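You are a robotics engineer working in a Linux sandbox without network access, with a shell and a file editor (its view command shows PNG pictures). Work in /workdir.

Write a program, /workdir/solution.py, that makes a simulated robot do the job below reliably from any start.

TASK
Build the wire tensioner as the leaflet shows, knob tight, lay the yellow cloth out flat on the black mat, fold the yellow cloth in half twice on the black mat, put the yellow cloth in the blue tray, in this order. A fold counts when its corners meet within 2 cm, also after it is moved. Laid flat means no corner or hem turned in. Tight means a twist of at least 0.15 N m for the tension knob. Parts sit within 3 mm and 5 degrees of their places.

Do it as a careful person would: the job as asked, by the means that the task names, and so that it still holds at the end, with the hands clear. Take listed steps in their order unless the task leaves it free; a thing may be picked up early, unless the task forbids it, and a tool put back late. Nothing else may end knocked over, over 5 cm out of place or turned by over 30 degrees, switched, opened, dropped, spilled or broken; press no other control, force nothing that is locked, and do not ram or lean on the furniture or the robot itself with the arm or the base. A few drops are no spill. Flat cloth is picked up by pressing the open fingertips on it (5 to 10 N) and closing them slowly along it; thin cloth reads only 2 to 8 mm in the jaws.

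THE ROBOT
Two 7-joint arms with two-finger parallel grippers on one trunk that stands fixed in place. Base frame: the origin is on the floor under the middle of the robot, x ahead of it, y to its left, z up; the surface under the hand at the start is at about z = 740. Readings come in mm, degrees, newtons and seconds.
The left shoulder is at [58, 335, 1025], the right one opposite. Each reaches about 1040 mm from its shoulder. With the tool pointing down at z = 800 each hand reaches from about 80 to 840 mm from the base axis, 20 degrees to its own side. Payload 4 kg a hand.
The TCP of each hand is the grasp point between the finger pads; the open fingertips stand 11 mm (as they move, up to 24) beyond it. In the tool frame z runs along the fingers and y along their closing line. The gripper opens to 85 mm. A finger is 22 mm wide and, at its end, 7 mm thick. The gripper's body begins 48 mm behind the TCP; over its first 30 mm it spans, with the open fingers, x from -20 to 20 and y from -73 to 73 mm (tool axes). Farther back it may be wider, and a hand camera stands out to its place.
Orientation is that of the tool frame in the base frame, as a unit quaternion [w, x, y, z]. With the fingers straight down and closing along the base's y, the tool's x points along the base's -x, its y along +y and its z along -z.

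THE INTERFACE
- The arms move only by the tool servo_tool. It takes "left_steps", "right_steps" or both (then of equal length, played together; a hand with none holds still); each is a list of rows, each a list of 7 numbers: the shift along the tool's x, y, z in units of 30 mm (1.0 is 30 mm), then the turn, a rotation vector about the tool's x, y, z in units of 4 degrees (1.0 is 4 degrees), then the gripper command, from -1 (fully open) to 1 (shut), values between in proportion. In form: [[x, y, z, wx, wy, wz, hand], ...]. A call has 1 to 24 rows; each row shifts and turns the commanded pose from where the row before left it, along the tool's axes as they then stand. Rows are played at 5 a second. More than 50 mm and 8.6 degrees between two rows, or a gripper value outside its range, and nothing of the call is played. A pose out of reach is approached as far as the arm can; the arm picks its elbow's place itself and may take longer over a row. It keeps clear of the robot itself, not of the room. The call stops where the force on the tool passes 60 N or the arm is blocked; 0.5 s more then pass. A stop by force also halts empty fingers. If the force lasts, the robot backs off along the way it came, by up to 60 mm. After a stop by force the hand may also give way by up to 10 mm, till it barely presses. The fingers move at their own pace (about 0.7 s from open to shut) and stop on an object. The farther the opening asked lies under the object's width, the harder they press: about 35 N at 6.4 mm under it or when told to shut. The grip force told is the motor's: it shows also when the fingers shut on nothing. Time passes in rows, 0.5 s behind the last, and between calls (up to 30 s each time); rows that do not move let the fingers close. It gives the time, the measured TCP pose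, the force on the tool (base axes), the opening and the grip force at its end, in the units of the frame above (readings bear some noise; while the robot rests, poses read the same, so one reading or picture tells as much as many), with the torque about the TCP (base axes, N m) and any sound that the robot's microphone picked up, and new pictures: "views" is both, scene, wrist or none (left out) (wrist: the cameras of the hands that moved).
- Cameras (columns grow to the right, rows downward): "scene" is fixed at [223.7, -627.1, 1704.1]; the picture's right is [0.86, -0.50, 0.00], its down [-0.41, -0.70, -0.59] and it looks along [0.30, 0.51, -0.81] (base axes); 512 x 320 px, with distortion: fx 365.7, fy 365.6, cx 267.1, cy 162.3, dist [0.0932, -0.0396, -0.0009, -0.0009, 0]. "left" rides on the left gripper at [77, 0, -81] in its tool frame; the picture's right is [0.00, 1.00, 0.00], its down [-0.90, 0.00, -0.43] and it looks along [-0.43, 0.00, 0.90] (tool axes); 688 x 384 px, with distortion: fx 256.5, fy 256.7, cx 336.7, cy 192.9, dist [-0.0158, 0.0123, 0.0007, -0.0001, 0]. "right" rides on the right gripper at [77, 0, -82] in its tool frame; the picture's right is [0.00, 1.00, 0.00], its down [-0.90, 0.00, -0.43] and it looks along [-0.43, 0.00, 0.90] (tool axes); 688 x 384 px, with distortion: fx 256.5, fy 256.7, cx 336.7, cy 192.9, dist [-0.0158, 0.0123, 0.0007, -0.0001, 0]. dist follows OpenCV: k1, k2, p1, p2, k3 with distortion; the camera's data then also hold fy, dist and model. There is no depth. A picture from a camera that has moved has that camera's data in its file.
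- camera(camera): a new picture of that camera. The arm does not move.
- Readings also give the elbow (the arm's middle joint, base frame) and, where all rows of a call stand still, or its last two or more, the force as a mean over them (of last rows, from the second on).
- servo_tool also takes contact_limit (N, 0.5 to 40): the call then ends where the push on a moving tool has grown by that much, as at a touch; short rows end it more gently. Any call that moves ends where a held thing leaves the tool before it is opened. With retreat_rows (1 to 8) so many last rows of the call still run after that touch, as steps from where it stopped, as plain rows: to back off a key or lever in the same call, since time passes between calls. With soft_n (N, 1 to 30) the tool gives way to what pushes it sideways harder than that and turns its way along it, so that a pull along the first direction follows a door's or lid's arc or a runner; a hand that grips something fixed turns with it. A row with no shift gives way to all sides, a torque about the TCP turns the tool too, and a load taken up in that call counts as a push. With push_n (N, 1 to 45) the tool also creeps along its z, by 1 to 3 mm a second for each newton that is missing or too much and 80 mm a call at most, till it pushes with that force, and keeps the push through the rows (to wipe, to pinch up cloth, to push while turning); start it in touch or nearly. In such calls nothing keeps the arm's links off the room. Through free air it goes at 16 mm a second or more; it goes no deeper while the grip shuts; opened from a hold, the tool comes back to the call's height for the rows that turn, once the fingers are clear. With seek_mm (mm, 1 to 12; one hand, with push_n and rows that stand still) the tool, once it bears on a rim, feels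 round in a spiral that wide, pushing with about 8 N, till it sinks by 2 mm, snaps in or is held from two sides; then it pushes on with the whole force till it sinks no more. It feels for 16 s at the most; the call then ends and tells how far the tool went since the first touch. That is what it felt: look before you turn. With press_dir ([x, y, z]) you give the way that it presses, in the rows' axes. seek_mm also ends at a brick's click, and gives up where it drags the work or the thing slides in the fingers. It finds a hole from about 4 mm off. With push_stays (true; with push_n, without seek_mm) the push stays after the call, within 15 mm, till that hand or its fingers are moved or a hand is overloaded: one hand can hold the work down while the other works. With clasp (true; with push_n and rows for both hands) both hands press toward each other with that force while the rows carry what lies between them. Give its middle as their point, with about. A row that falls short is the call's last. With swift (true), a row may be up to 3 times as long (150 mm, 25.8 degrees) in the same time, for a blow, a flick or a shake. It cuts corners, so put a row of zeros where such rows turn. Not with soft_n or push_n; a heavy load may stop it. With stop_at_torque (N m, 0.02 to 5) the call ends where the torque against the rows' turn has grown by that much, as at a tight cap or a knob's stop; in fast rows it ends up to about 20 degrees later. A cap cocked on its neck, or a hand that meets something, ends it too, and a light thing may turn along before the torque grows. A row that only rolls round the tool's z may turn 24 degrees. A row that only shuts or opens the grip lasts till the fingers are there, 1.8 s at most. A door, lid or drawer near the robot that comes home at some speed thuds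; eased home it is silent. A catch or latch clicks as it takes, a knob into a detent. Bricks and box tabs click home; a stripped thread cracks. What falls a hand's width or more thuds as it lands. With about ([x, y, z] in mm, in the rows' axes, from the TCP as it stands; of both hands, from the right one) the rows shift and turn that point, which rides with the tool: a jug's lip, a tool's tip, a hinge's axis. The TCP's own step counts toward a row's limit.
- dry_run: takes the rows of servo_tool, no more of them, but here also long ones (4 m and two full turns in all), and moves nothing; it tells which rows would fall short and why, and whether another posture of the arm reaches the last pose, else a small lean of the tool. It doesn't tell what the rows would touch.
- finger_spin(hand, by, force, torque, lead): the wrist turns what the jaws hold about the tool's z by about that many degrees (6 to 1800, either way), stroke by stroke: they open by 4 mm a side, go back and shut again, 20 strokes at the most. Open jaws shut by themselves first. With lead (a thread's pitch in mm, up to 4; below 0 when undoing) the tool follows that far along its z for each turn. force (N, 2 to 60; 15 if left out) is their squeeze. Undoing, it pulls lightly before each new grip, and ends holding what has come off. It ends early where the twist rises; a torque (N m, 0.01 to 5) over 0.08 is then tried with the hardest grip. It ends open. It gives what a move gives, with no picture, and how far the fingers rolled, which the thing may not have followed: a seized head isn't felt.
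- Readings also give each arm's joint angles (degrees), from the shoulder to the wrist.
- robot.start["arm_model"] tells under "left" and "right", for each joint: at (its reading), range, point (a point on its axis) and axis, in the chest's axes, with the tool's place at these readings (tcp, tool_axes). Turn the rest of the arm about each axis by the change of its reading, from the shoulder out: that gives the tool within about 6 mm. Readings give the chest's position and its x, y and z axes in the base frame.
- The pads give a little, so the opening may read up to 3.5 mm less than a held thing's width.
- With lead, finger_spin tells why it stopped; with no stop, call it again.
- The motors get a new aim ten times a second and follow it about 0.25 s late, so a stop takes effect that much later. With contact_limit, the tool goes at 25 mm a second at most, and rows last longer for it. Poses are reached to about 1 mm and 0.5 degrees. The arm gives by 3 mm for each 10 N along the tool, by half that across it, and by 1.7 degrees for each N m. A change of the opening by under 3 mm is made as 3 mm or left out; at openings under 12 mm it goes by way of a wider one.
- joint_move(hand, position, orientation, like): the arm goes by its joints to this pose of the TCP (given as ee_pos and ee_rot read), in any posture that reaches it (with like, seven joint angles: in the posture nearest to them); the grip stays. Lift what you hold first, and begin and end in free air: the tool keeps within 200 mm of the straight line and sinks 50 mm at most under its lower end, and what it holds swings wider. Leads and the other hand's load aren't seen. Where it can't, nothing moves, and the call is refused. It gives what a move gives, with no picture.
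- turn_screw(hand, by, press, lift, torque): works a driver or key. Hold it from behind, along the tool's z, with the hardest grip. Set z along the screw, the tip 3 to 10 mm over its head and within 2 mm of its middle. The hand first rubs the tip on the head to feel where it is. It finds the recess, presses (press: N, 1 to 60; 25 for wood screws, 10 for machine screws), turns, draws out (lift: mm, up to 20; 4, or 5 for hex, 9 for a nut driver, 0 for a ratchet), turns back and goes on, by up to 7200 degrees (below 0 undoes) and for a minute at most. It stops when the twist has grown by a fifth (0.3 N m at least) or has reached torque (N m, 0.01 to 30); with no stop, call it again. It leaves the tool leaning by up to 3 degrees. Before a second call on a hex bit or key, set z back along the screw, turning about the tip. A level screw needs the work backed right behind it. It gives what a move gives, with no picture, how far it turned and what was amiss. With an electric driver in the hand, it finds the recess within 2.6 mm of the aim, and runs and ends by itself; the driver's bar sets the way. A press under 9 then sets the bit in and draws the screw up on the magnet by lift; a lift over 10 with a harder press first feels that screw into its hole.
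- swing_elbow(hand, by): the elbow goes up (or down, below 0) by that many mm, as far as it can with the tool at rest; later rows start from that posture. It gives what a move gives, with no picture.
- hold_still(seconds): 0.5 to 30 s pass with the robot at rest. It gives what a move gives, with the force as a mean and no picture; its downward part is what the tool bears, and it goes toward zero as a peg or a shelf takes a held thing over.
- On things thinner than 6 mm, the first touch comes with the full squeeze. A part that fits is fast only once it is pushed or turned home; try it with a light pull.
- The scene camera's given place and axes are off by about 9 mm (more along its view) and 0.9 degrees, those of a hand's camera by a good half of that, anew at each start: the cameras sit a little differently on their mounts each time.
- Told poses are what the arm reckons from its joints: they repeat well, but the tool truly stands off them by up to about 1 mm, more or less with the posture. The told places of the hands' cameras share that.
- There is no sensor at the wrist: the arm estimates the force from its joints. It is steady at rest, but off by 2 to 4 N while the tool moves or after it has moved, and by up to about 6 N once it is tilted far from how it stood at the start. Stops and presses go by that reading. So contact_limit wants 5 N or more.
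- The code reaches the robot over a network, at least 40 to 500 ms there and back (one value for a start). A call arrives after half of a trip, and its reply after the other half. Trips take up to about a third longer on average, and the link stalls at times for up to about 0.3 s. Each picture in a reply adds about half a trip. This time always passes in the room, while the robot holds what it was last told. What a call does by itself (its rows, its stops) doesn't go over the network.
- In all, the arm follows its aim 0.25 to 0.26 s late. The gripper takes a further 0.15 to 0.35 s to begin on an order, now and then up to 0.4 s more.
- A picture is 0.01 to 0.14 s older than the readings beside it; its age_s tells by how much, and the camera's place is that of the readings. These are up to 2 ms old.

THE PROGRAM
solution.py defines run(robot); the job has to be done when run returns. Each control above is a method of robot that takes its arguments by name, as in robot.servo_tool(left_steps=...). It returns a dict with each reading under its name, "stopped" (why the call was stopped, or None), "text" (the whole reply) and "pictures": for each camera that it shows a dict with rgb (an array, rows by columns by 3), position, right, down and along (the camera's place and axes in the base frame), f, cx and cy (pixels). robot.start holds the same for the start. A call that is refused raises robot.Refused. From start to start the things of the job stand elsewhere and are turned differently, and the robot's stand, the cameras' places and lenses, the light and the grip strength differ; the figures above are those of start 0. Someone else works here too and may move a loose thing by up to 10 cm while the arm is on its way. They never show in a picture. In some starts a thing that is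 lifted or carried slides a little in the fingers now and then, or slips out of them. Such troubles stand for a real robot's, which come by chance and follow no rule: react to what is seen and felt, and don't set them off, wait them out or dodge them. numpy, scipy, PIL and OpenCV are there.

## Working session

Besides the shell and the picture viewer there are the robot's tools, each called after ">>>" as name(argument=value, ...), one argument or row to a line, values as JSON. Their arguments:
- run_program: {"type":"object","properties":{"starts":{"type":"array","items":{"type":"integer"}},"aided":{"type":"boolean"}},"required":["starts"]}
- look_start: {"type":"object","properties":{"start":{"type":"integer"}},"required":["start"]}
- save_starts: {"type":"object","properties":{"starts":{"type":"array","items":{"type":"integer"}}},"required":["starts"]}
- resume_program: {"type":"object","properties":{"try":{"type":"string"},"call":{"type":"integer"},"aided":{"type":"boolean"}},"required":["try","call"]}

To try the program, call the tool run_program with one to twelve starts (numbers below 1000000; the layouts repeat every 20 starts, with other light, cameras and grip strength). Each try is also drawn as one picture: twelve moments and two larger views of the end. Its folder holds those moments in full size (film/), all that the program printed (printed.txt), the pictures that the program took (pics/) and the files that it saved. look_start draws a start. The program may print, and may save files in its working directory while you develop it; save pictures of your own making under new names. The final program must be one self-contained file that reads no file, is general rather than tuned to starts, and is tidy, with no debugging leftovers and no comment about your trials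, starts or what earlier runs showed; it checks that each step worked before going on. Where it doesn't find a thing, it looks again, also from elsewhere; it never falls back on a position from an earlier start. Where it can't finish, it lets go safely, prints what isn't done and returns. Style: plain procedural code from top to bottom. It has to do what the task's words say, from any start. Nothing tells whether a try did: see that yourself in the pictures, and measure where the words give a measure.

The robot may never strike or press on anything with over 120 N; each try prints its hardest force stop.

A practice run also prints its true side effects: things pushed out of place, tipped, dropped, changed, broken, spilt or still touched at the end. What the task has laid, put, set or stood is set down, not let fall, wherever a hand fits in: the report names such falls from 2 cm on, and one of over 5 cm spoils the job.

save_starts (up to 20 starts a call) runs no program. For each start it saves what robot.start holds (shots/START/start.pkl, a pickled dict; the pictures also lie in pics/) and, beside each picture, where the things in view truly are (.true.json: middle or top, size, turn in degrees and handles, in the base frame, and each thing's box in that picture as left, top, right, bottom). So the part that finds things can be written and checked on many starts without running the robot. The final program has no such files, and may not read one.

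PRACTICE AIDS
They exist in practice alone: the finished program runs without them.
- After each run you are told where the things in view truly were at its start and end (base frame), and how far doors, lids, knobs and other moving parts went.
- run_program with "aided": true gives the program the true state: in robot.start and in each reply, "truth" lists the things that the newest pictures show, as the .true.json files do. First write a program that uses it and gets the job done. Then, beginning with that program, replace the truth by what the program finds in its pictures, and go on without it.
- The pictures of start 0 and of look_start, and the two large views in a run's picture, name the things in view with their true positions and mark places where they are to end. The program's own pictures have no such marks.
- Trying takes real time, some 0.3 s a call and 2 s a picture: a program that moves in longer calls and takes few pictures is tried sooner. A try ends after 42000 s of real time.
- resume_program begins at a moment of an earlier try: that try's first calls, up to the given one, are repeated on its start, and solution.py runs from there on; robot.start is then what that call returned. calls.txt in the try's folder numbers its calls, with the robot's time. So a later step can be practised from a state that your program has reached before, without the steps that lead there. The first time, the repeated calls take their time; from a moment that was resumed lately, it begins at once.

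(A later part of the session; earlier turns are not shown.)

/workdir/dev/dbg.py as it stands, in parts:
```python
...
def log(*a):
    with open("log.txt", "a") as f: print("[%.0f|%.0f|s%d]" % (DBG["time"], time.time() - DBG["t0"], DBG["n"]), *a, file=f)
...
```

>>> run_program(
  starts=[76,77,78,79,80,81,82,83,84,85,86,88],
  aided=true,
)

```text
start 76: the program ran to its end; ended at 1143 s after 617 calls; force stops 0; side effects: none; picture: runs/101_start76/film.png
truly, at the start (base frame, mm): tensioner foot middle [290.0, -242.0, 793.0], turned -170.0 degrees; pressure disc middle [613.0, -270.0, 744.0], turned 158.0 degrees; felt pad middle [445.0, -384.0, 745.0], turned -32.0 degrees; felt pad middle [276.0, -416.0, 745.0], turned 69.0 degrees; pressure disc middle [490.0, -249.0, 744.0], turned 120.0 degrees; buffer sleeve middle [577.0, -331.0, 751.0], turned 101.0 degrees; thrust collar middle [549.0, -277.0, 744.0], turned -5.0 degrees; tension knob middle [386.0, -297.0, 748.0], turned 92.0 degrees; yellow cloth middle [632.0, 363.0, 760.0], its own corners [[704.0, 399.0, 781.0], [615.0, 470.0, 745.0], [536.0, 339.0, 776.0], [630.0, 269.0, 745.0]], 25% lying open; black mat top [445.0, 0.0, 742.0], turned -90.0 degrees; tray top [358.0, 389.0, 744.0], turned -95.0 degrees; tensioner leaflet middle [788.0, -414.0, 873.0], turned -83.0 degrees; blue tray middle [358.0, 389.0, 752.0], turned -95.0 degrees; white tub middle [631.0, 364.0, 760.0], turned -122.0 degrees
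truly, at the end (base frame, mm): tensioner foot middle [291.0, -241.0, 793.0], turned -169.0 degrees; pressure disc middle [291.0, -242.0, 795.0], turned 158.0 degrees; felt pad middle [290.0, -241.0, 776.0], turned -31.0 degrees; pressure disc middle [291.0, -241.0, 767.0], turned 118.0 degrees; buffer sleeve middle [291.0, -241.0, 810.0], turned 104.0 degrees; tension knob middle [291.0, -243.0, 838.0], turned 56.0 degrees; yellow cloth middle [373.0, 394.0, 751.0], its own corners [[306.0, 314.0, 747.0], [314.0, 318.0, 745.0], [302.0, 317.0, 749.0], [301.0, 315.0, 748.0]], 26% lying open; blue tray middle [357.0, 387.0, 752.0], turned -94.0 degrees; white tub middle [630.0, 365.0, 760.0], turned -122.0 degrees

start 77: the program ran to its end; ended at 1298 s after 587 calls; force stops 0; side effects: none; picture: runs/101_start77/film.png
truly, at the start (base frame, mm): tensioner foot middle [304.0, -254.0, 793.0], turned -117.0 degrees; pressure disc middle [509.0, -240.0, 744.0], turned 166.0 degrees; felt pad middle [461.0, -403.0, 745.0], turned 151.0 degrees; felt pad middle [374.0, -502.0, 745.0], turned 114.0 degrees; pressure disc middle [359.0, -368.0, 744.0], turned 151.0 degrees; buffer sleeve middle [528.0, -341.0, 751.0], turned -96.0 degrees; thrust collar middle [570.0, -412.0, 744.0], turned -173.0 degrees; tension knob middle [478.0, -315.0, 748.0], turned -139.0 degrees; yellow cloth middle [632.0, 329.0, 760.0], its own corners [[674.0, 398.0, 781.0], [561.0, 411.0, 745.0], [564.0, 258.0, 776.0], [681.0, 249.0, 745.0]], 24% lying open; black mat top [445.0, 0.0, 742.0], turned -90.0 degrees; tray top [355.0, 356.0, 744.0], turned -87.0 degrees; blue tray middle [355.0, 356.0, 752.0], turned -87.0 degrees; white tub middle [631.0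, 330.0, 760.0], turned -90.0 degrees
truly, at the end (base frame, mm): tensioner foot middle [304.0, -252.0, 793.0], turned -126.0 degrees; pressure disc middle [304.0, -252.0, 795.0], turned 159.0 degrees; felt pad middle [303.0, -252.0, 776.0], turned 142.0 degrees; pressure disc middle [304.0, -251.0, 767.0], turned 145.0 degrees; buffer sleeve middle [304.0, -252.0, 810.0], turned -52.0 degrees; tension knob middle [304.0, -253.0, 838.0], turned -26.0 degrees; yellow cloth middle [375.0, 365.0, 750.0], its own corners [[326.0, 279.0, 746.0], [327.0, 283.0, 745.0], [318.0, 277.0, 751.0], [311.0, 273.0, 745.0]], 28% lying open; black mat top [445.0, 0.0, 742.0], turned -90.0 degrees; tray top [355.0, 356.0, 744.0], turned -87.0 degrees; blue tray middle [355.0, 356.0, 752.0], turned -87.0 degrees; white tub middle [630.0, 329.0, 760.0], turned -90.0 degrees
Not done: fold the cloth twice, put the cloth in the tray (the cloth's corners did not stay together).

start 78: the program ran to its end; ended at 1417 s after 726 calls; force stops 0; side effects: none; picture: runs/101_start78/film.png
truly, at the start (base frame, mm): tensioner foot middle [370.0, -182.0, 791.0], turned 68.0 degrees; pressure disc middle [404.0, -379.0, 744.0], turned 67.0 degrees; felt pad middle [647.0, -147.0, 745.0], turned -157.0 degrees; felt pad middle [656.0, -221.0, 745.0], turned 103.0 degrees; pressure disc middle [505.0, -141.0, 744.0], turned -20.0 degrees; buffer sleeve middle [511.0, -238.0, 751.0], turned -123.0 degrees; thrust collar middle [559.0, -203.0, 744.0], turned 25.0 degrees; tension knob middle [510.0, -309.0, 748.0], turned -134.0 degrees; yellow cloth middle [691.0, 430.0, 760.0], its own corners [[734.0, 499.0, 781.0], [621.0, 513.0, 745.0], [622.0, 360.0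, 776.0], [739.0, 350.0, 745.0]], 25% lying open; black mat top [495.0, 100.0, 742.0], turned -90.0 degrees; tray top [417.0, 484.0, 744.0], turned -91.0 degrees; blue tray middle [417.0, 484.0, 752.0], turned -91.0 degrees; white tub middle [690.0, 431.0, 760.0], turned -91.0 degrees
truly, at the end (base frame, mm): yellow cloth middle [434.0, 486.0, 753.0], its own corners [[395.0, 400.0, 745.0], [402.0, 400.0, 748.0], [376.0, 399.0, 745.0], [397.0, 405.0, 749.0]], 24% lying open; black mat top [495.0, 100.0, 742.0], turned -90.0 degrees; tray top [419.0, 481.0, 744.0], turned -91.0 degrees; blue tray middle [419.0, 481.0, 752.0], turned -91.0 degrees; white tub middle [689.0, 431.0, 760.0], turned -91.0 degrees
Not done: fold the cloth twice, put the cloth in the tray (the cloth's corners did not stay together).

start 79: the program ran to its end; ended at 1167 s after 592 calls; force stops 0; side effects: none; picture: runs/101_start79/film.png
truly, at the start (base frame, mm): tensioner foot middle [384.0, -288.0, 791.0], turned -42.0 degrees; pressure disc middle [331.0, -391.0, 744.0], turned 88.0 degrees; felt pad middle [546.0, -353.0, 745.0], turned -71.0 degrees; felt pad middle [337.0, -467.0, 745.0], turned -81.0 degrees; pressure disc middle [633.0, -472.0, 744.0], turned 1.0 degrees; buffer sleeve middle [452.0, -411.0, 751.0], turned -80.0 degrees; thrust collar middle [487.0, -337.0, 744.0], turned -123.0 degrees; tension knob middle [501.0, -258.0, 748.0], turned 170.0 degrees; yellow cloth middle [621.0, 359.0, 760.0], its own corners [[642.0, 438.0, 781.0], [530.0, 418.0, 745.0], [576.0, 271.0, 776.0], [690.0, 296.0, 745.0]], 24% lying open; black mat top [445.0, 0.0, 742.0], turned -90.0 degrees; tray top [368.0, 369.0, 744.0], turned -86.0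 degrees; blue tray middle [368.0, 369.0, 752.0], turned -86.0 degrees
truly, at the end (base frame, mm): tensioner foot middle [382.0, -288.0, 791.0], turned -43.0 degrees; pressure disc middle [382.0, -288.0, 766.0], turned 90.0 degrees; felt pad middle [382.0, -288.0, 775.0], turned -73.0 degrees; felt pad middle [382.0, -288.0, 785.0], turned -75.0 degrees; pressure disc middle [382.0, -288.0, 794.0], turned 1.0 degrees; buffer sleeve middle [382.0, -288.0, 809.0], turned -83.0 degrees; thrust collar middle [382.0, -288.0, 824.0], turned -96.0 degrees; tension knob middle [382.0, -288.0, 837.0], turned 131.0 degrees; yellow cloth middle [365.0, 205.0, 763.0], its own corners [[449.0, 34.0, 743.0], [297.0, 253.0, 759.0], [322.0, 244.0, 745.0], [347.0, 249.0, 745.0]], 28% lying open; black mat top [445.0, 0.0, 742.0], turned -90.0 degrees; tray top [360.0, 352.0, 744.0], turned -86.0 degrees; blue tray middle [360.0, 352.0, 752.0], turned -86.0 degrees; white tub middle [619.0, 363.0, 760.0], turned -74.0 degrees
Not done: lay the cloth out flat, fold the cloth twice, put the cloth in the tray (the yellow cloth could not be picked up).

start 80: the program ran to its end; ended at 306 s after 240 calls; force stops 0; side effects: none; picture: runs/101_start80/film.png
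truly, at the start (base frame, mm): tensioner foot middle [398.0, -181.0, 791.0], turned -71.0 degrees; pressure disc middle [688.0, -153.0, 744.0], turned 79.0 degrees; felt pad middle [470.0, -303.0, 745.0], turned 131.0 degrees; felt pad middle [611.0, -285.0, 745.0], turned 156.0 degrees; pressure disc middle [634.0, -407.0, 744.0], turned 159.0 degrees; buffer sleeve middle [743.0, -267.0, 751.0], turned 164.0 degrees; thrust collar middle [453.0, -411.0, 744.0], turned 44.0 degrees; tension knob middle [607.0, -191.0, 748.0], turned -126.0 degrees; yellow cloth middle [811.0, 379.0, 760.0], its own corners [[812.0, 460.0, 781.0], [708.0, 413.0, 745.0], [788.0, 282.0, 776.0], [893.0, 334.0, 745.0]], 25% lying open; black mat top [545.0, 100.0, 742.0], turned -90.0 degrees; tray top [470.0, 471.0, 744.0], turned -89.0 degrees; blue tray middle [470.0, 471.0, 752.0], turned -89.0 degrees
truly, at the end (base frame, mm): tensioner foot middle [398.0, -181.0, 791.0], turned -71.0 degrees; pressure disc middle [419.0, -237.0, 752.0], turned 61.0 degrees; felt pad middle [398.0, -181.0, 785.0], turned 156.0 degrees; buffer sleeve middle [743.0, -267.0, 751.0], turned 164.0 degrees; thrust collar middle [453.0, -411.0, 744.0], turned 44.0 degrees; tension knob middle [607.0, -191.0, 748.0], turned -126.0 degrees; yellow cloth middle [811.0, 379.0, 760.0], its own corners [[812.0, 460.0, 781.0], [708.0, 413.0, 745.0], [788.0, 282.0, 776.0], [893.0, 334.0, 745.0]], 25% lying open; black mat top [545.0, 100.0, 742.0], turned -90.0 degrees; tray top [470.0, 471.0, 744.0], turned -89.0 degrees; blue tray middle [470.0, 471.0, 752.0], turned -89.0 degrees
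Not done: build the tensioner, lay the cloth out flat, fold the cloth twice, put the cloth in the tray (the pressure disc could not be found and picked up).

start 81: the program ran to its end; ended at 1357 s after 695 calls; force stops 0; side effects: none; picture: runs/101_start81/film.png
truly, at the start (base frame, mm): tensioner foot middle [402.0, -233.0, 791.0], turned -157.0 degrees; pressure disc middle [393.0, -350.0, 744.0], turned 137.0 degrees; felt pad middle [288.0, -354.0, 745.0], turned 46.0 degrees; felt pad middle [550.0, -394.0, 745.0], turned 79.0 degrees; pressure disc middle [550.0, -464.0, 744.0], turned 156.0 degrees; buffer sleeve middle [527.0, -237.0, 751.0], turned 157.0 degrees; thrust collar middle [288.0, -413.0, 744.0], turned -134.0 degrees; tension knob middle [431.0, -470.0, 748.0], turned 67.0 degrees; yellow cloth middle [593.0, 425.0, 760.0], its own corners [[636.0, 494.0, 781.0], [523.0, 507.0, 745.0], [524.0, 354.0, 776.0], [641.0, 344.0, 745.0]], 24% lying open; black mat top [445.0, 50.0, 742.0], turned -90.0 degrees; tray top [377.0, 417.0, 744.0], turned -89.0 degrees; tensioner leaflet middle [781.0, -292.0, 873.0], turned -92.0 degrees; blue tray middle [377.0, 417.0, 752.0], turned -89.0 degrees
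truly, at the end (base frame, mm): tensioner foot middle [403.0, -231.0, 791.0], turned -158.0 degrees; pressure disc middle [403.0, -231.0, 794.0], turned 156.0 degrees; tension knob middle [403.0, -231.0, 837.0], turned 35.0 degrees; yellow cloth middle [398.0, 425.0, 752.0], its own corners [[335.0, 346.0, 746.0], [342.0, 350.0, 745.0], [331.0, 341.0, 748.0], [335.0, 343.0, 747.0]], 27% lying open; black mat top [445.0, 50.0, 742.0], turned -90.0 degrees; tray top [383.0, 418.0, 744.0], turned -88.0 degrees; blue tray middle [383.0, 418.0, 752.0], turned -88.0 degrees; white tub middle [592.0, 426.0, 760.0], turned -90.0 degrees

start 82: the program ran to its end; ended at 1198 s after 624 calls; force stops 0; side effects: none; picture: runs/101_start82/film.png
truly, at the start (base frame, mm): tensioner foot middle [730.0, -352.0, 791.0], turned -84.0 degrees; pressure disc middle [565.0, -306.0, 744.0], turned -170.0 degrees; felt pad middle [549.0, -450.0, 745.0], turned -151.0 degrees; felt pad middle [720.0, -216.0, 745.0], turned -149.0 degrees; pressure disc middle [447.0, -293.0, 744.0], turned -89.0 degrees; buffer sleeve middle [615.0, -361.0, 751.0], turned -172.0 degrees; thrust collar middle [632.0, -200.0, 744.0], turned -26.0 degrees; tension knob middle [371.0, -294.0, 748.0], turned -21.0 degrees; yellow cloth middle [722.0, 377.0, 760.0], its own corners [[750.0, 453.0, 781.0], [636.0, 443.0, 745.0], [669.0, 293.0, 776.0], [785.0, 308.0, 745.0]], 25% lying open; black mat top [545.0, 50.0, 742.0], turned -90.0 degrees; tray top [473.0, 447.0, 744.0], turned -84.0 degrees; blue tray middle [473.0, 447.0, 752.0], turned -84.0 degrees; white tub middle [720.0, 377.0, 760.0], turned -79.0 degrees
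truly, at the end (base frame, mm): tensioner foot middle [730.0, -352.0, 791.0], turned -84.0 degrees; pressure disc middle [730.0, -352.0, 766.0], turned -174.0 degrees; felt pad middle [730.0, -352.0, 775.0], turned -158.0 degrees; felt pad middle [730.0, -352.0, 785.0], turned -155.0 degrees; pressure disc middle [730.0, -352.0, 794.0], turned -98.0 degrees; buffer sleeve middle [730.0, -352.0, 809.0], turned -178.0 degrees; thrust collar middle [730.0, -352.0, 824.0], turned -32.0 degrees; tension knob middle [730.0, -352.0, 837.0], turned -82.0 degrees; yellow cloth middle [568.0, 44.0, 744.0], its own corners [[418.0, -124.0, 750.0], [714.0, -127.0, 743.0], [710.0, 205.0, 743.0], [413.0, 204.0, 743.0]], 98% lying open; black mat top [545.0, 50.0, 742.0], turned -90.0 degrees; tray top [473.0, 447.0, 744.0], turned -84.0 degrees; blue tray middle [473.0, 447.0, 752.0], turned -84.0 degrees
Not done: fold the cloth twice, put the cloth in the tray (the cloth's corners did not stay together).

start 83: the program ran to its end; ended at 953 s after 495 calls; force stops 0; side effects: none; picture: runs/101_start83/film.png
truly, at the start (base frame, mm): tensioner foot middle [490.0, -413.0, 791.0], turned -176.0 degrees; pressure disc middle [415.0, -210.0, 744.0], turned -37.0 degrees; felt pad middle [583.0, -259.0, 745.0], turned -68.0 degrees; felt pad middle [515.0, -241.0, 745.0], turned 12.0 degrees; pressure disc middle [647.0, -254.0, 744.0], turned 130.0 degrees; buffer sleeve middle [655.0, -356.0, 751.0], turned -46.0 degrees; thrust collar middle [652.0, -477.0, 744.0], turned 154.0 degrees; tension knob middle [749.0, -205.0, 748.0], turned -91.0 degrees; yellow cloth middle [859.0, 369.0, 760.0], its own corners [[889.0, 444.0, 781.0], [775.0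, 437.0, 745.0], [804.0, 286.0, 776.0], [921.0, 298.0, 745.0]], 24% lying open; black mat top [595.0, 50.0, 742.0], turned -90.0 degrees; tray top [522.0, 398.0, 744.0], turned -91.0 degrees; blue tray middle [522.0, 398.0, 752.0], turned -91.0 degrees
truly, at the end (base frame, mm): tensioner foot middle [491.0, -413.0, 791.0], turned -174.0 degrees; pressure disc middle [492.0, -413.0, 794.0], turned -32.0 degrees; felt pad middle [491.0, -413.0, 775.0], turned -67.0 degrees; pressure disc middle [492.0, -413.0, 766.0], turned 140.0 degrees; buffer sleeve middle [491.0, -413.0, 809.0], turned -40.0 degrees; tension knob middle [491.0, -413.0, 837.0], turned -128.0 degrees; yellow cloth middle [542.0, 409.0, 749.0], its own corners [[470.0, 322.0, 749.0], [477.0, 325.0, 745.0], [482.0, 326.0, 753.0], [477.0, 326.0, 751.0]], 27% lying open; black mat top [595.0, 50.0, 742.0], turned -90.0 degrees; tray top [522.0, 398.0, 744.0], turned -91.0 degrees; blue tray middle [522.0, 398.0, 752.0], turned -91.0 degrees

start 84: the program ran to its end; ended at 1284 s after 661 calls; force stops 0; side effects: none; picture: runs/101_start84/film.png
truly, at the start (base frame, mm): tensioner foot middle [449.0, -151.0, 793.0], turned -47.0 degrees; pressure disc middle [615.0, -355.0, 744.0], turned 159.0 degrees; felt pad middle [322.0, -369.0, 745.0], turned 55.0 degrees; felt pad middle [251.0, -208.0, 745.0], turned -72.0 degrees; pressure disc middle [372.0, -280.0, 744.0], turned -3.0 degrees; buffer sleeve middle [503.0, -319.0, 751.0], turned 49.0 degrees; thrust collar middle [314.0, -231.0, 744.0], turned -3.0 degrees; tension knob middle [619.0, -211.0, 748.0], turned 51.0 degrees; yellow cloth middle [699.0, 408.0, 760.0], its own corners [[774.0, 438.0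, 781.0], [691.0, 516.0, 745.0], [601.0, 392.0, 776.0], [690.0, 315.0, 745.0]], 25% lying open; black mat top [445.0, 100.0, 742.0], turned -90.0 degrees; tray top [351.0, 457.0, 744.0], turned -91.0 degrees; blue tray middle [351.0, 457.0, 752.0], turned -91.0 degrees; white tub middle [699.0, 410.0, 760.0], turned -127.0 degrees
truly, at the end (base frame, mm): tensioner foot middle [450.0, -150.0, 793.0], turned -46.0 degrees; pressure disc middle [449.0, -150.0, 795.0], turned 160.0 degrees; pressure disc middle [450.0, -149.0, 767.0], turned -4.0 degrees; tension knob middle [450.0, -151.0, 838.0], turned 21.0 degrees; yellow cloth middle [377.0, 458.0, 749.0], its own corners [[301.0, 378.0, 746.0], [306.0, 389.0, 745.0], [310.0, 375.0, 752.0], [306.0, 375.0, 748.0]], 27% lying open; black mat top [445.0, 100.0, 742.0], turned -90.0 degrees; blue tray middle [356.0, 452.0, 752.0], turned -90.0 degrees; white tub middle [699.0, 410.0, 760.0], turned -127.0 degrees
Not done: fold the cloth twice, put the cloth in the tray (the cloth's corners did not stay together).

start 85: the program crashed; ended at 854 s after 482 calls; force stops 0; side effects: tn cloth on the floor; picture: runs/101_start85/film.png
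truly, at the start (base frame, mm): tensioner foot middle [416.0, -389.0, 791.0], turned -11.0 degrees; pressure disc middle [308.0, -316.0, 744.0], turned -61.0 degrees; felt pad middle [314.0, -499.0, 745.0], turned 151.0 degrees; felt pad middle [328.0, -237.0, 745.0], turned 141.0 degrees; pressure disc middle [483.0, -291.0, 744.0], turned 178.0 degrees; buffer sleeve middle [630.0, -233.0, 751.0], turned -5.0 degrees; thrust collar middle [573.0, -306.0, 744.0], turned -107.0 degrees; tension knob middle [632.0, -436.0, 748.0], turned 125.0 degrees; yellow cloth middle [627.0, 359.0, 760.0], its own corners [[671.0, 427.0, 781.0], [558.0, 443.0, 745.0], [556.0, 290.0, 776.0], [673.0, 278.0, 745.0]], 24% lying open; black mat top [445.0, 0.0, 742.0], turned -90.0 degrees; tray top [366.0, 401.0, 744.0], turned -83.0 degrees; white tub middle [626.0, 360.0, 760.0], turned -91.0 degrees; blue tray middle [366.0, 401.0, 752.0], turned -83.0 degrees; tensioner leaflet middle [794.0, -417.0, 873.0], turned -87.0 degrees
truly, at the end (base frame, mm): tensioner foot middle [417.0, -388.0, 791.0], turned -10.0 degrees; pressure disc middle [417.0, -388.0, 794.0], turned 179.0 degrees; buffer sleeve middle [418.0, -388.0, 809.0], turned -46.0 degrees; tension knob middle [417.0, -388.0, 837.0], turned 83.0 degrees; tray top [366.0, 401.0, 744.0], turned -83.0 degrees; blue tray middle [366.0, 401.0, 752.0], turned -83.0 degrees; white tub middle [626.0, 360.0, 760.0], turned -92.0 degrees; tensioner leaflet middle [794.0, -417.0, 873.0], turned -87.0 degrees
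Traceback (most recent call last):
  File "solution.py", line 2190, in run
    do_job(left_to_do)
    ~~~~~~^^^^^^^^^^^^
  File "solution.py", line 2171, in do_job
    outline = lay_flat()
  File "solution.py", line 1740, in lay_flat
    fetch_cloth()
    ~~~~~~~~~~~^^
  File "solution.py", line 1450, in fetch_cloth
    hand, heap = find_heap()
                 ~~~~~~~~~^^
  File "solution.py", line 1422, in find_heap
    note_rims(picture)
    ~~~~~~~~~^^^^^^^^^
  File "solution.py", line 1410, in note_rims
    on_table = on_level(picture, project(picture, with_z(points, world["table"] + 35)), world["table"])
  File "solution.py", line 342, in on_level
    place, directions = rays(picture, pixels, mount)
                        ~~~~^^^^^^^^^^^^^^^^^^^^^^^^
  File "solution.py", line 337, in rays
    flat = cv2.undistortPoints(np.asarray(pixels, float).reshape(-1, 1, 2), lens, np.asarray(picture["dist"], float))
cv2.error: OpenCV(4.12.0) /io/opencv/modules/calib3d/src/undistort.dispatch.cpp:347: error: (-215:Assertion failed) CV_IS_MAT(_src) && CV_IS_MAT(_dst) && (_src->rows == 1 || _src->cols == 1) && (_dst->rows == 1 || _dst->cols == 1) && _src->cols + _src->rows - 1 == _dst->rows + _dst->cols - 1 && (CV_MAT_TYPE(_src->type) == CV_32FC2 || CV_MAT_TYPE(_src->type) == CV_64FC2) && (CV_MAT_TYPE(_dst->type) == CV_32FC2 || CV_MAT_TYPE(_dst->type) == CV_64FC2) in function 'cvUndistortPointsInternal'

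start 86: the program ran to its end; ended at 1774 s after 803 calls; force stops 0; side effects: none; picture: runs/101_start86/film.png
truly, at the start (base frame, mm): tensioner foot middle [398.0, -208.0, 791.0], turned -16.0 degrees; pressure disc middle [503.0, -188.0, 744.0], turned 84.0 degrees; felt pad middle [689.0, -308.0, 745.0], turned 39.0 degrees; felt pad middle [696.0, -168.0, 745.0], turned -150.0 degrees; pressure disc middle [487.0, -310.0, 744.0], turned 32.0 degrees; buffer sleeve middle [622.0, -183.0, 751.0], turned 45.0 degrees; thrust collar middle [594.0, -267.0, 744.0], turned -107.0 degrees; tension knob middle [392.0, -325.0, 748.0], turned 127.0 degrees; yellow cloth middle [707.0, 457.0, 760.0], its own corners [[756.0, 522.0, 781.0], [644.0, 546.0, 745.0], [632.0, 393.0, 776.0], [748.0, 373.0, 745.0]], 24% lying open; black mat top [545.0, 100.0, 742.0], turned -90.0 degrees; tray top [474.0, 465.0, 744.0], turned -96.0 degrees; blue tray middle [474.0, 465.0, 752.0], turned -96.0 degrees; white tub middle [706.0, 458.0, 760.0], turned -95.0 degrees
truly, at the end (base frame, mm): tensioner foot middle [397.0, -208.0, 791.0], turned -15.0 degrees; pressure disc middle [397.0, -208.0, 794.0], turned 99.0 degrees; felt pad middle [397.0, -208.0, 775.0], turned 44.0 degrees; felt pad middle [397.0, -208.0, 785.0], turned -146.0 degrees; pressure disc middle [397.0, -208.0, 766.0], turned 35.0 degrees; buffer sleeve middle [397.0, -208.0, 809.0], turned 50.0 degrees; tension knob middle [397.0, -208.0, 837.0], turned 94.0 degrees; yellow cloth middle [491.0, 471.0, 753.0], its own corners [[402.0, 399.0, 745.0], [420.0, 400.0, 753.0], [428.0, 396.0, 745.0], [427.0, 392.0, 747.0]], 26% lying open; black mat top [545.0, 100.0, 742.0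], turned -90.0 degrees; blue tray middle [480.0, 463.0, 752.0], turned -94.0 degrees
Not done: fold the cloth twice, put the cloth in the tray (the cloth's corners did not stay together).

start 88: the program ran to its end; ended at 1225 s after 574 calls; force stops 0; side effects: none; picture: runs/101_start88/film.png
truly, at the start (base frame, mm): tensioner foot middle [299.0, -270.0, 791.0], turned 57.0 degrees; pressure disc middle [535.0, -383.0, 744.0], turned -142.0 degrees; felt pad middle [616.0, -297.0, 745.0], turned -73.0 degrees; felt pad middle [419.0, -187.0, 746.0], turned 84.0 degrees; pressure disc middle [332.0, -376.0, 744.0], turned -38.0 degrees; buffer sleeve middle [493.0, -266.0, 751.0], turned 159.0 degrees; thrust collar middle [358.0, -438.0, 744.0], turned 125.0 degrees; tension knob middle [493.0, -190.0, 748.0], turned 89.0 degrees; yellow cloth middle [733.0, 326.0, 760.0], its own corners [[756.0, 403.0, 781.0], [643.0, 388.0, 745.0], [684.0, 240.0, 776.0], [799.0, 260.0, 745.0]], 25% lying open; black mat top [445.0, 50.0, 742.0], turned -90.0 degrees; tray top [369.0, 403.0, 744.0], turned -91.0 degrees; tensioner leaflet middle [791.0, -278.0, 873.0], turned -96.0 degrees
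truly, at the end (base frame, mm): tensioner foot middle [300.0, -269.0, 791.0], turned 58.0 degrees; pressure disc middle [300.0, -270.0, 794.0], turned -143.0 degrees; felt pad middle [300.0, -269.0, 775.0], turned 81.0 degrees; pressure disc middle [300.0, -269.0, 766.0], turned -44.0 degrees; tension knob middle [300.0, -269.0, 837.0], turned 55.0 degrees; yellow cloth middle [423.0, 61.0, 744.0], its own corners [[576.0, 216.0, 743.0], [594.0, -80.0, 743.0], [290.0, -84.0, 746.0], [262.0, 209.0, 743.0]], 97% lying open; black mat top [445.0, 50.0, 742.0], turned -90.0 degrees; tray top [369.0, 403.0, 744.0], turned -91.0 degrees; blue tray middle [369.0, 403.0, 752.0], turned -91.0 degrees
Not done: lay the cloth out flat, fold the cloth twice, put the cloth in the tray (the cloth does not lie flat).
```

```bash
cd /workdir/dev; cat > bs.sh <<'E'
#!/bin/bash
# bs.sh RUN: batch summary
for d in /workdir/runs/$1*; do echo "== $(basename $d)"; grep -E "\] (BUILT|FLAT|FOLD1|FOLD2|TRAY|FAIL|TROUBLE|DONE|SET ASIDE|nip|no dip|dip stopped|no slide|MET)" $d/log.txt | sed 's/tip \[\[[^]]*\], \[[^]]*\]\] //; s/open .*//' | cut -c1-130; done
E
chmod +x bs.sh; ./bs.sh 101
```

```text
== 101_start76
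[438|820|s62] BUILT
[554|1100|s76] FLAT
[599|1171|s80] FOLD1 [596, -127, 743] [[1, 1, 4], [19, -336, 5], [19, -341, 0]] max 343 
[669|1315|s94] FOLD2 [597, -85, 743] [[1, 2, 5], [7, -10, 3], [11, -17, 7]] max 22 
[747|1453|s111] TRAY [313, 344, 745] [[6, 5, 0], [27, 7, 16], [31, -4, 16]] max 36 
[938|1816|s139] FLAT
[985|1899|s143] FOLD1 [595, -117, 743] [[2, 8, 2], [-25, -330, 3], [-29, -333, 2]] max 342 
[1057|2039|s157] FOLD2 [591, -90, 743] [[4, 7, 2], [1, 9, 3], [0, 10, 4]] max 11 
[1132|2166|s172] TRAY [314, 318, 745] [[7, 6, 2], [8, 11, 3], [6, 11, 4]] max 14 
[1143|2172|s174] DONE []
== 101_start77
[562|981|s69] BUILT
[719|1335|s83] FLAT
[767|1414|s87] FOLD1 [594, -125, 743] [[5, 9, 2], [-16, -332, 3], [-21, -333, 0]] max 343 
[852|1590|s101] FOLD2 [586, -111, 743] [[5, 8, 2], [15, 8, 3], [11, 4, 13]] max 17 
[1060|1970|s119] FLAT
[1108|2047|s123] FOLD1 [594, -130, 743] [[5, 8, 2], [-15, -333, 5], [-20, -331, 0]] max 341 
[1192|2220|s137] FOLD2 [586, -117, 743] [[4, 7, 2], [7, 16, 3], [6, 13, 10]] max 18 
[1283|2364|s152] TRAY [327, 283, 745] [[4, 0, 1], [14, 13, 0], [8, 7, 6]] max 19 
[1293|2370|s154] TROUBLE the cloth's corners did not stay together
[1298|2373|s154] DONE ['fold the cloth twice', 'put the cloth in the tray']
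== 101_start78
[149|151|s36] SET ASIDE felt pad
[177|188|s41] SET ASIDE felt pad
[492|831|s72] BUILT
[701|1335|s92] FLAT
[763|1424|s96] FOLD1 [595, -32, 743] [[3, 2, 5], [23, -334, 3], [21, -339, 2]] max 341 
[837|1586|s110] FOLD2 [597, 14, 743] [[2, 4, 5], [1, -4, 4], [6, -8, 8]] max 13 
[919|1735|s127] TRAY [372, 427, 745] [[13, 2, 17], [14, -11, 15], [18, -13, 16]] max 27 
[1180|2249|s156] FLAT
[1254|2345|s162] FOLD1 [595, -36, 743] [[4, 1, 9], [-11, -339, 7], [-15, -336, 5]] max 340 
[1328|2501|s176] FOLD2 [592, -18, 743] [[2, -2, 1], [-4, 18, 9], [-6, -6, 8]] max 24 
[1405|2638|s191] TRAY [394, 402, 745] [[-1, -6, 3], [6, 18, 0], [-4, -1, 4]] max 25 
[1412|2644|s193] TROUBLE the cloth's corners did not stay together
[1417|2646|s193] DONE ['fold the cloth twice', 'put the cloth in the tray']
== 101_start79
[473|790|s62] BUILT
[771|1493|s86] FLAT
[814|1571|s88] FOLD1 [595, -140, 743] [[1, 4, 3], [17, -332, 8], [15, -337, 6]] max 342 
[895|1747|s102] FOLD2 [596, -106, 743] [[2, 3, 1], [4, 17, 0], [7, 10, 1]] max 18 
[977|1892|s117] TRAY [334, 267, 745] [[0, 4, 2], [10, 20, 0], [14, 13, 0]] max 22 
[1154|2028|s158] TROUBLE the yellow cloth could not be picked up
[1166|2035|s158] DONE ['lay the cloth out flat', 'fold the cloth twice', 'put the cloth in the tray']
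== 101_start80
[142|127|s34] SET ASIDE pressure disc
[301|288|s77] TROUBLE the pressure disc could not be found and picked up
[306|291|s77] DONE ['build the tensioner', 'lay the cloth out flat', 'fold the cloth twice', 'put the cloth in the tray']
== 101_start81
[455|828|s62] BUILT
[555|1030|s78] nip 0.0
[581|1075|s79] nip 1.6
[652|1200|s91] FLAT
[712|1290|s97] FOLD1 [594, -89, 743] [[4, 3, 2], [29, -336, 2], [29, -333, 0]] max 341 
[782|1451|s111] FOLD2 [595, -53, 743] [[6, 2, 3], [7, -7, 22], [1, -12, 27]] max 30 
[859|1606|s126] TRAY [324, 362, 745] [[10, -8, 0], [21, 12, 0], [17, -17, 14]] max 32 
[1092|2032|s148] nip 1.6
[1128|2084|s148] nip 1.6
[1159|2124|s156] FLAT
[1199|2194|s160] FOLD1 [595, -85, 743] [[1, 6, 2], [-8, -327, 2], [-12, -335, 1]] max 342 
[1269|2331|s174] FOLD2 [592, -67, 743] [[2, 5, 1], [4, 2, 2], [6, 2, 3]] max 7 
[1347|2471|s189] TRAY [342, 350, 745] [[6, 5, 1], [9, 4, 2], [13, 7, 3]] max 15 
[1357|2477|s191] DONE []
== 101_start82
[427|773|s62] BUILT
[537|1021|s76] nip 0.0
[592|1133|s77] nip 2.9
[767|1494|s91] nip 2.6
[802|1559|s92] nip 1.9
[830|1592|s92] nip 0.0
[859|1643|s93] nip 1.6
[891|1679|s99] nip 1.9
[923|1715|s105] nip 0.0
[952|1767|s106] nip 1.9
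[982|1812|s112] FLAT
[1116|1993|s134] FLAT
[1192|2077|s144] TROUBLE the cloth's corners did not stay together
[1198|2080|s144] DONE ['fold the cloth twice', 'put the cloth in the tray']
== 101_start83
[439|760|s62] BUILT
[686|1377|s82] FLAT
[707|1409|s82] FAIL first_fold
[713|1419|s84] FOLD1 [705, -59, 746] [[-324, -2, 7], [-347, -189, -3], [-25, -263, 2]] max 396 
[763|1504|s92] FLAT
[794|1574|s94] FOLD1 [607, -105, 743] [[3, 10, 7], [-14, -327, 1], [-18, -330, 0]] max 341 
[867|1717|s108] FOLD2 [605, -84, 743] [[3, 10, 4], [-6, 6, 5], [-4, 3, 6]] max 11 
[943|1852|s123] TRAY [477, 325, 745] [[5, 6, 4], [-1, 0, 6], [-2, -4, 8]] max 13 
[952|1857|s125] DONE []
== 101_start84
[464|768|s65] BUILT
[612|1079|s83] FLAT
[684|1186|s89] FOLD1 [597, -38, 743] [[3, -9, 2], [-17, -346, 1], [-22, -340, 0]] max 346 
[759|1339|s103] FOLD2 [594, -22, 743] [[2, -9, 1], [-1, 11, 6], [-6, -8, 8]] max 21 
[837|1466|s118] TRAY [333, 371, 745] [[-8, -13, 1], [2, 12, 7], [-8, -1, 9]] max 28 
[1011|1756|s136] nip 1.7
[1072|1862|s146] FLAT
[1119|1930|s148] FOLD1 [587, -28, 743] [[14, 2, 3], [-5, -335, 6], [-10, -337, 0]] max 340 
[1193|2072|s162] FOLD2 [587, -8, 743] [[13, 2, 1], [12, -3, 3], [12, -3, 11]] max 17 
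[1271|2210|s177] TRAY [306, 389, 745] [[12, 0, 1], [13, -6, 3], [11, -10, 7]] max 16 
[1279|2215|s179] TROUBLE the cloth's corners did not stay together
[1284|2217|s179] DONE ['fold the cloth twice', 'put the cloth in the tray']
== 101_start85
[456|819|s62] BUILT
[640|1239|s82] FLAT
[675|1300|s84] FOLD1 [596, -161, 743] [[2, 2, 2], [18, -334, 3], [17, -339, 2]] max 341 
[748|1451|s98] FOLD2 [592, -132, 743] [[1, -3, 1], [-27, -18, 49], [-12, -10, 38]] max 59 
== 101_start86
[473|777|s62] BUILT
[576|987|s74] nip 1.2
[614|1032|s80] nip 2.1
[694|1192|s81] nip 2.8
[833|1417|s95] nip 2.1
[893|1541|s96] nip 4.4
[1094|1909|s112] nip 1.2
[1118|1936|s118] FLAT
[1216|2065|s128] FOLD1 [597, -63, 743] [[2, 0, 2], [-7, -340, 2], [-11, -336, 0]] max 340 
[1296|2212|s142] FOLD2 [588, -49, 743] [[2, -1, 2], [6, -1, 18], [1, -10, 18]] max 21 
[1380|2351|s157] TRAY [416, 397, 745] [[-1, -2, 1], [5, 5, 2], [-3, -12, 5]] max 18 
[1483|2514|s173] FLAT
[1598|2657|s185] FOLD1 [600, -59, 743] [[-1, 0, 4], [27, -337, 3], [21, -337, 1]] max 339 
[1675|2830|s199] FOLD2 [600, -24, 743] [[0, 1, 2], [2, 7, 0], [-5, -4, 9]] max 16 
[1759|2968|s214] TRAY [420, 398, 745] [[4, 0, 2], [6, 25, 0], [-1, 8, 9]] max 26 
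[1769|2975|s216] TROUBLE the cloth's corners did not stay together
[1774|2978|s216] DONE ['fold the cloth twice', 'put the cloth in the tray']
== 101_start88
[164|172|s36] SET ASIDE felt pad
[494|862|s67] BUILT
[739|1426|s85] nip 5.5
[902|1702|s104] nip 3.1
[948|1792|s105] nip 8.9
[1027|1934|s113] nip 2.4
[1070|2018|s114] nip 3.1
[1217|2312|s128] TROUBLE the cloth does not lie flat
[1225|2319|s128] DONE ['lay the cloth out flat', 'fold the cloth twice', 'put the cloth in the tray']
```

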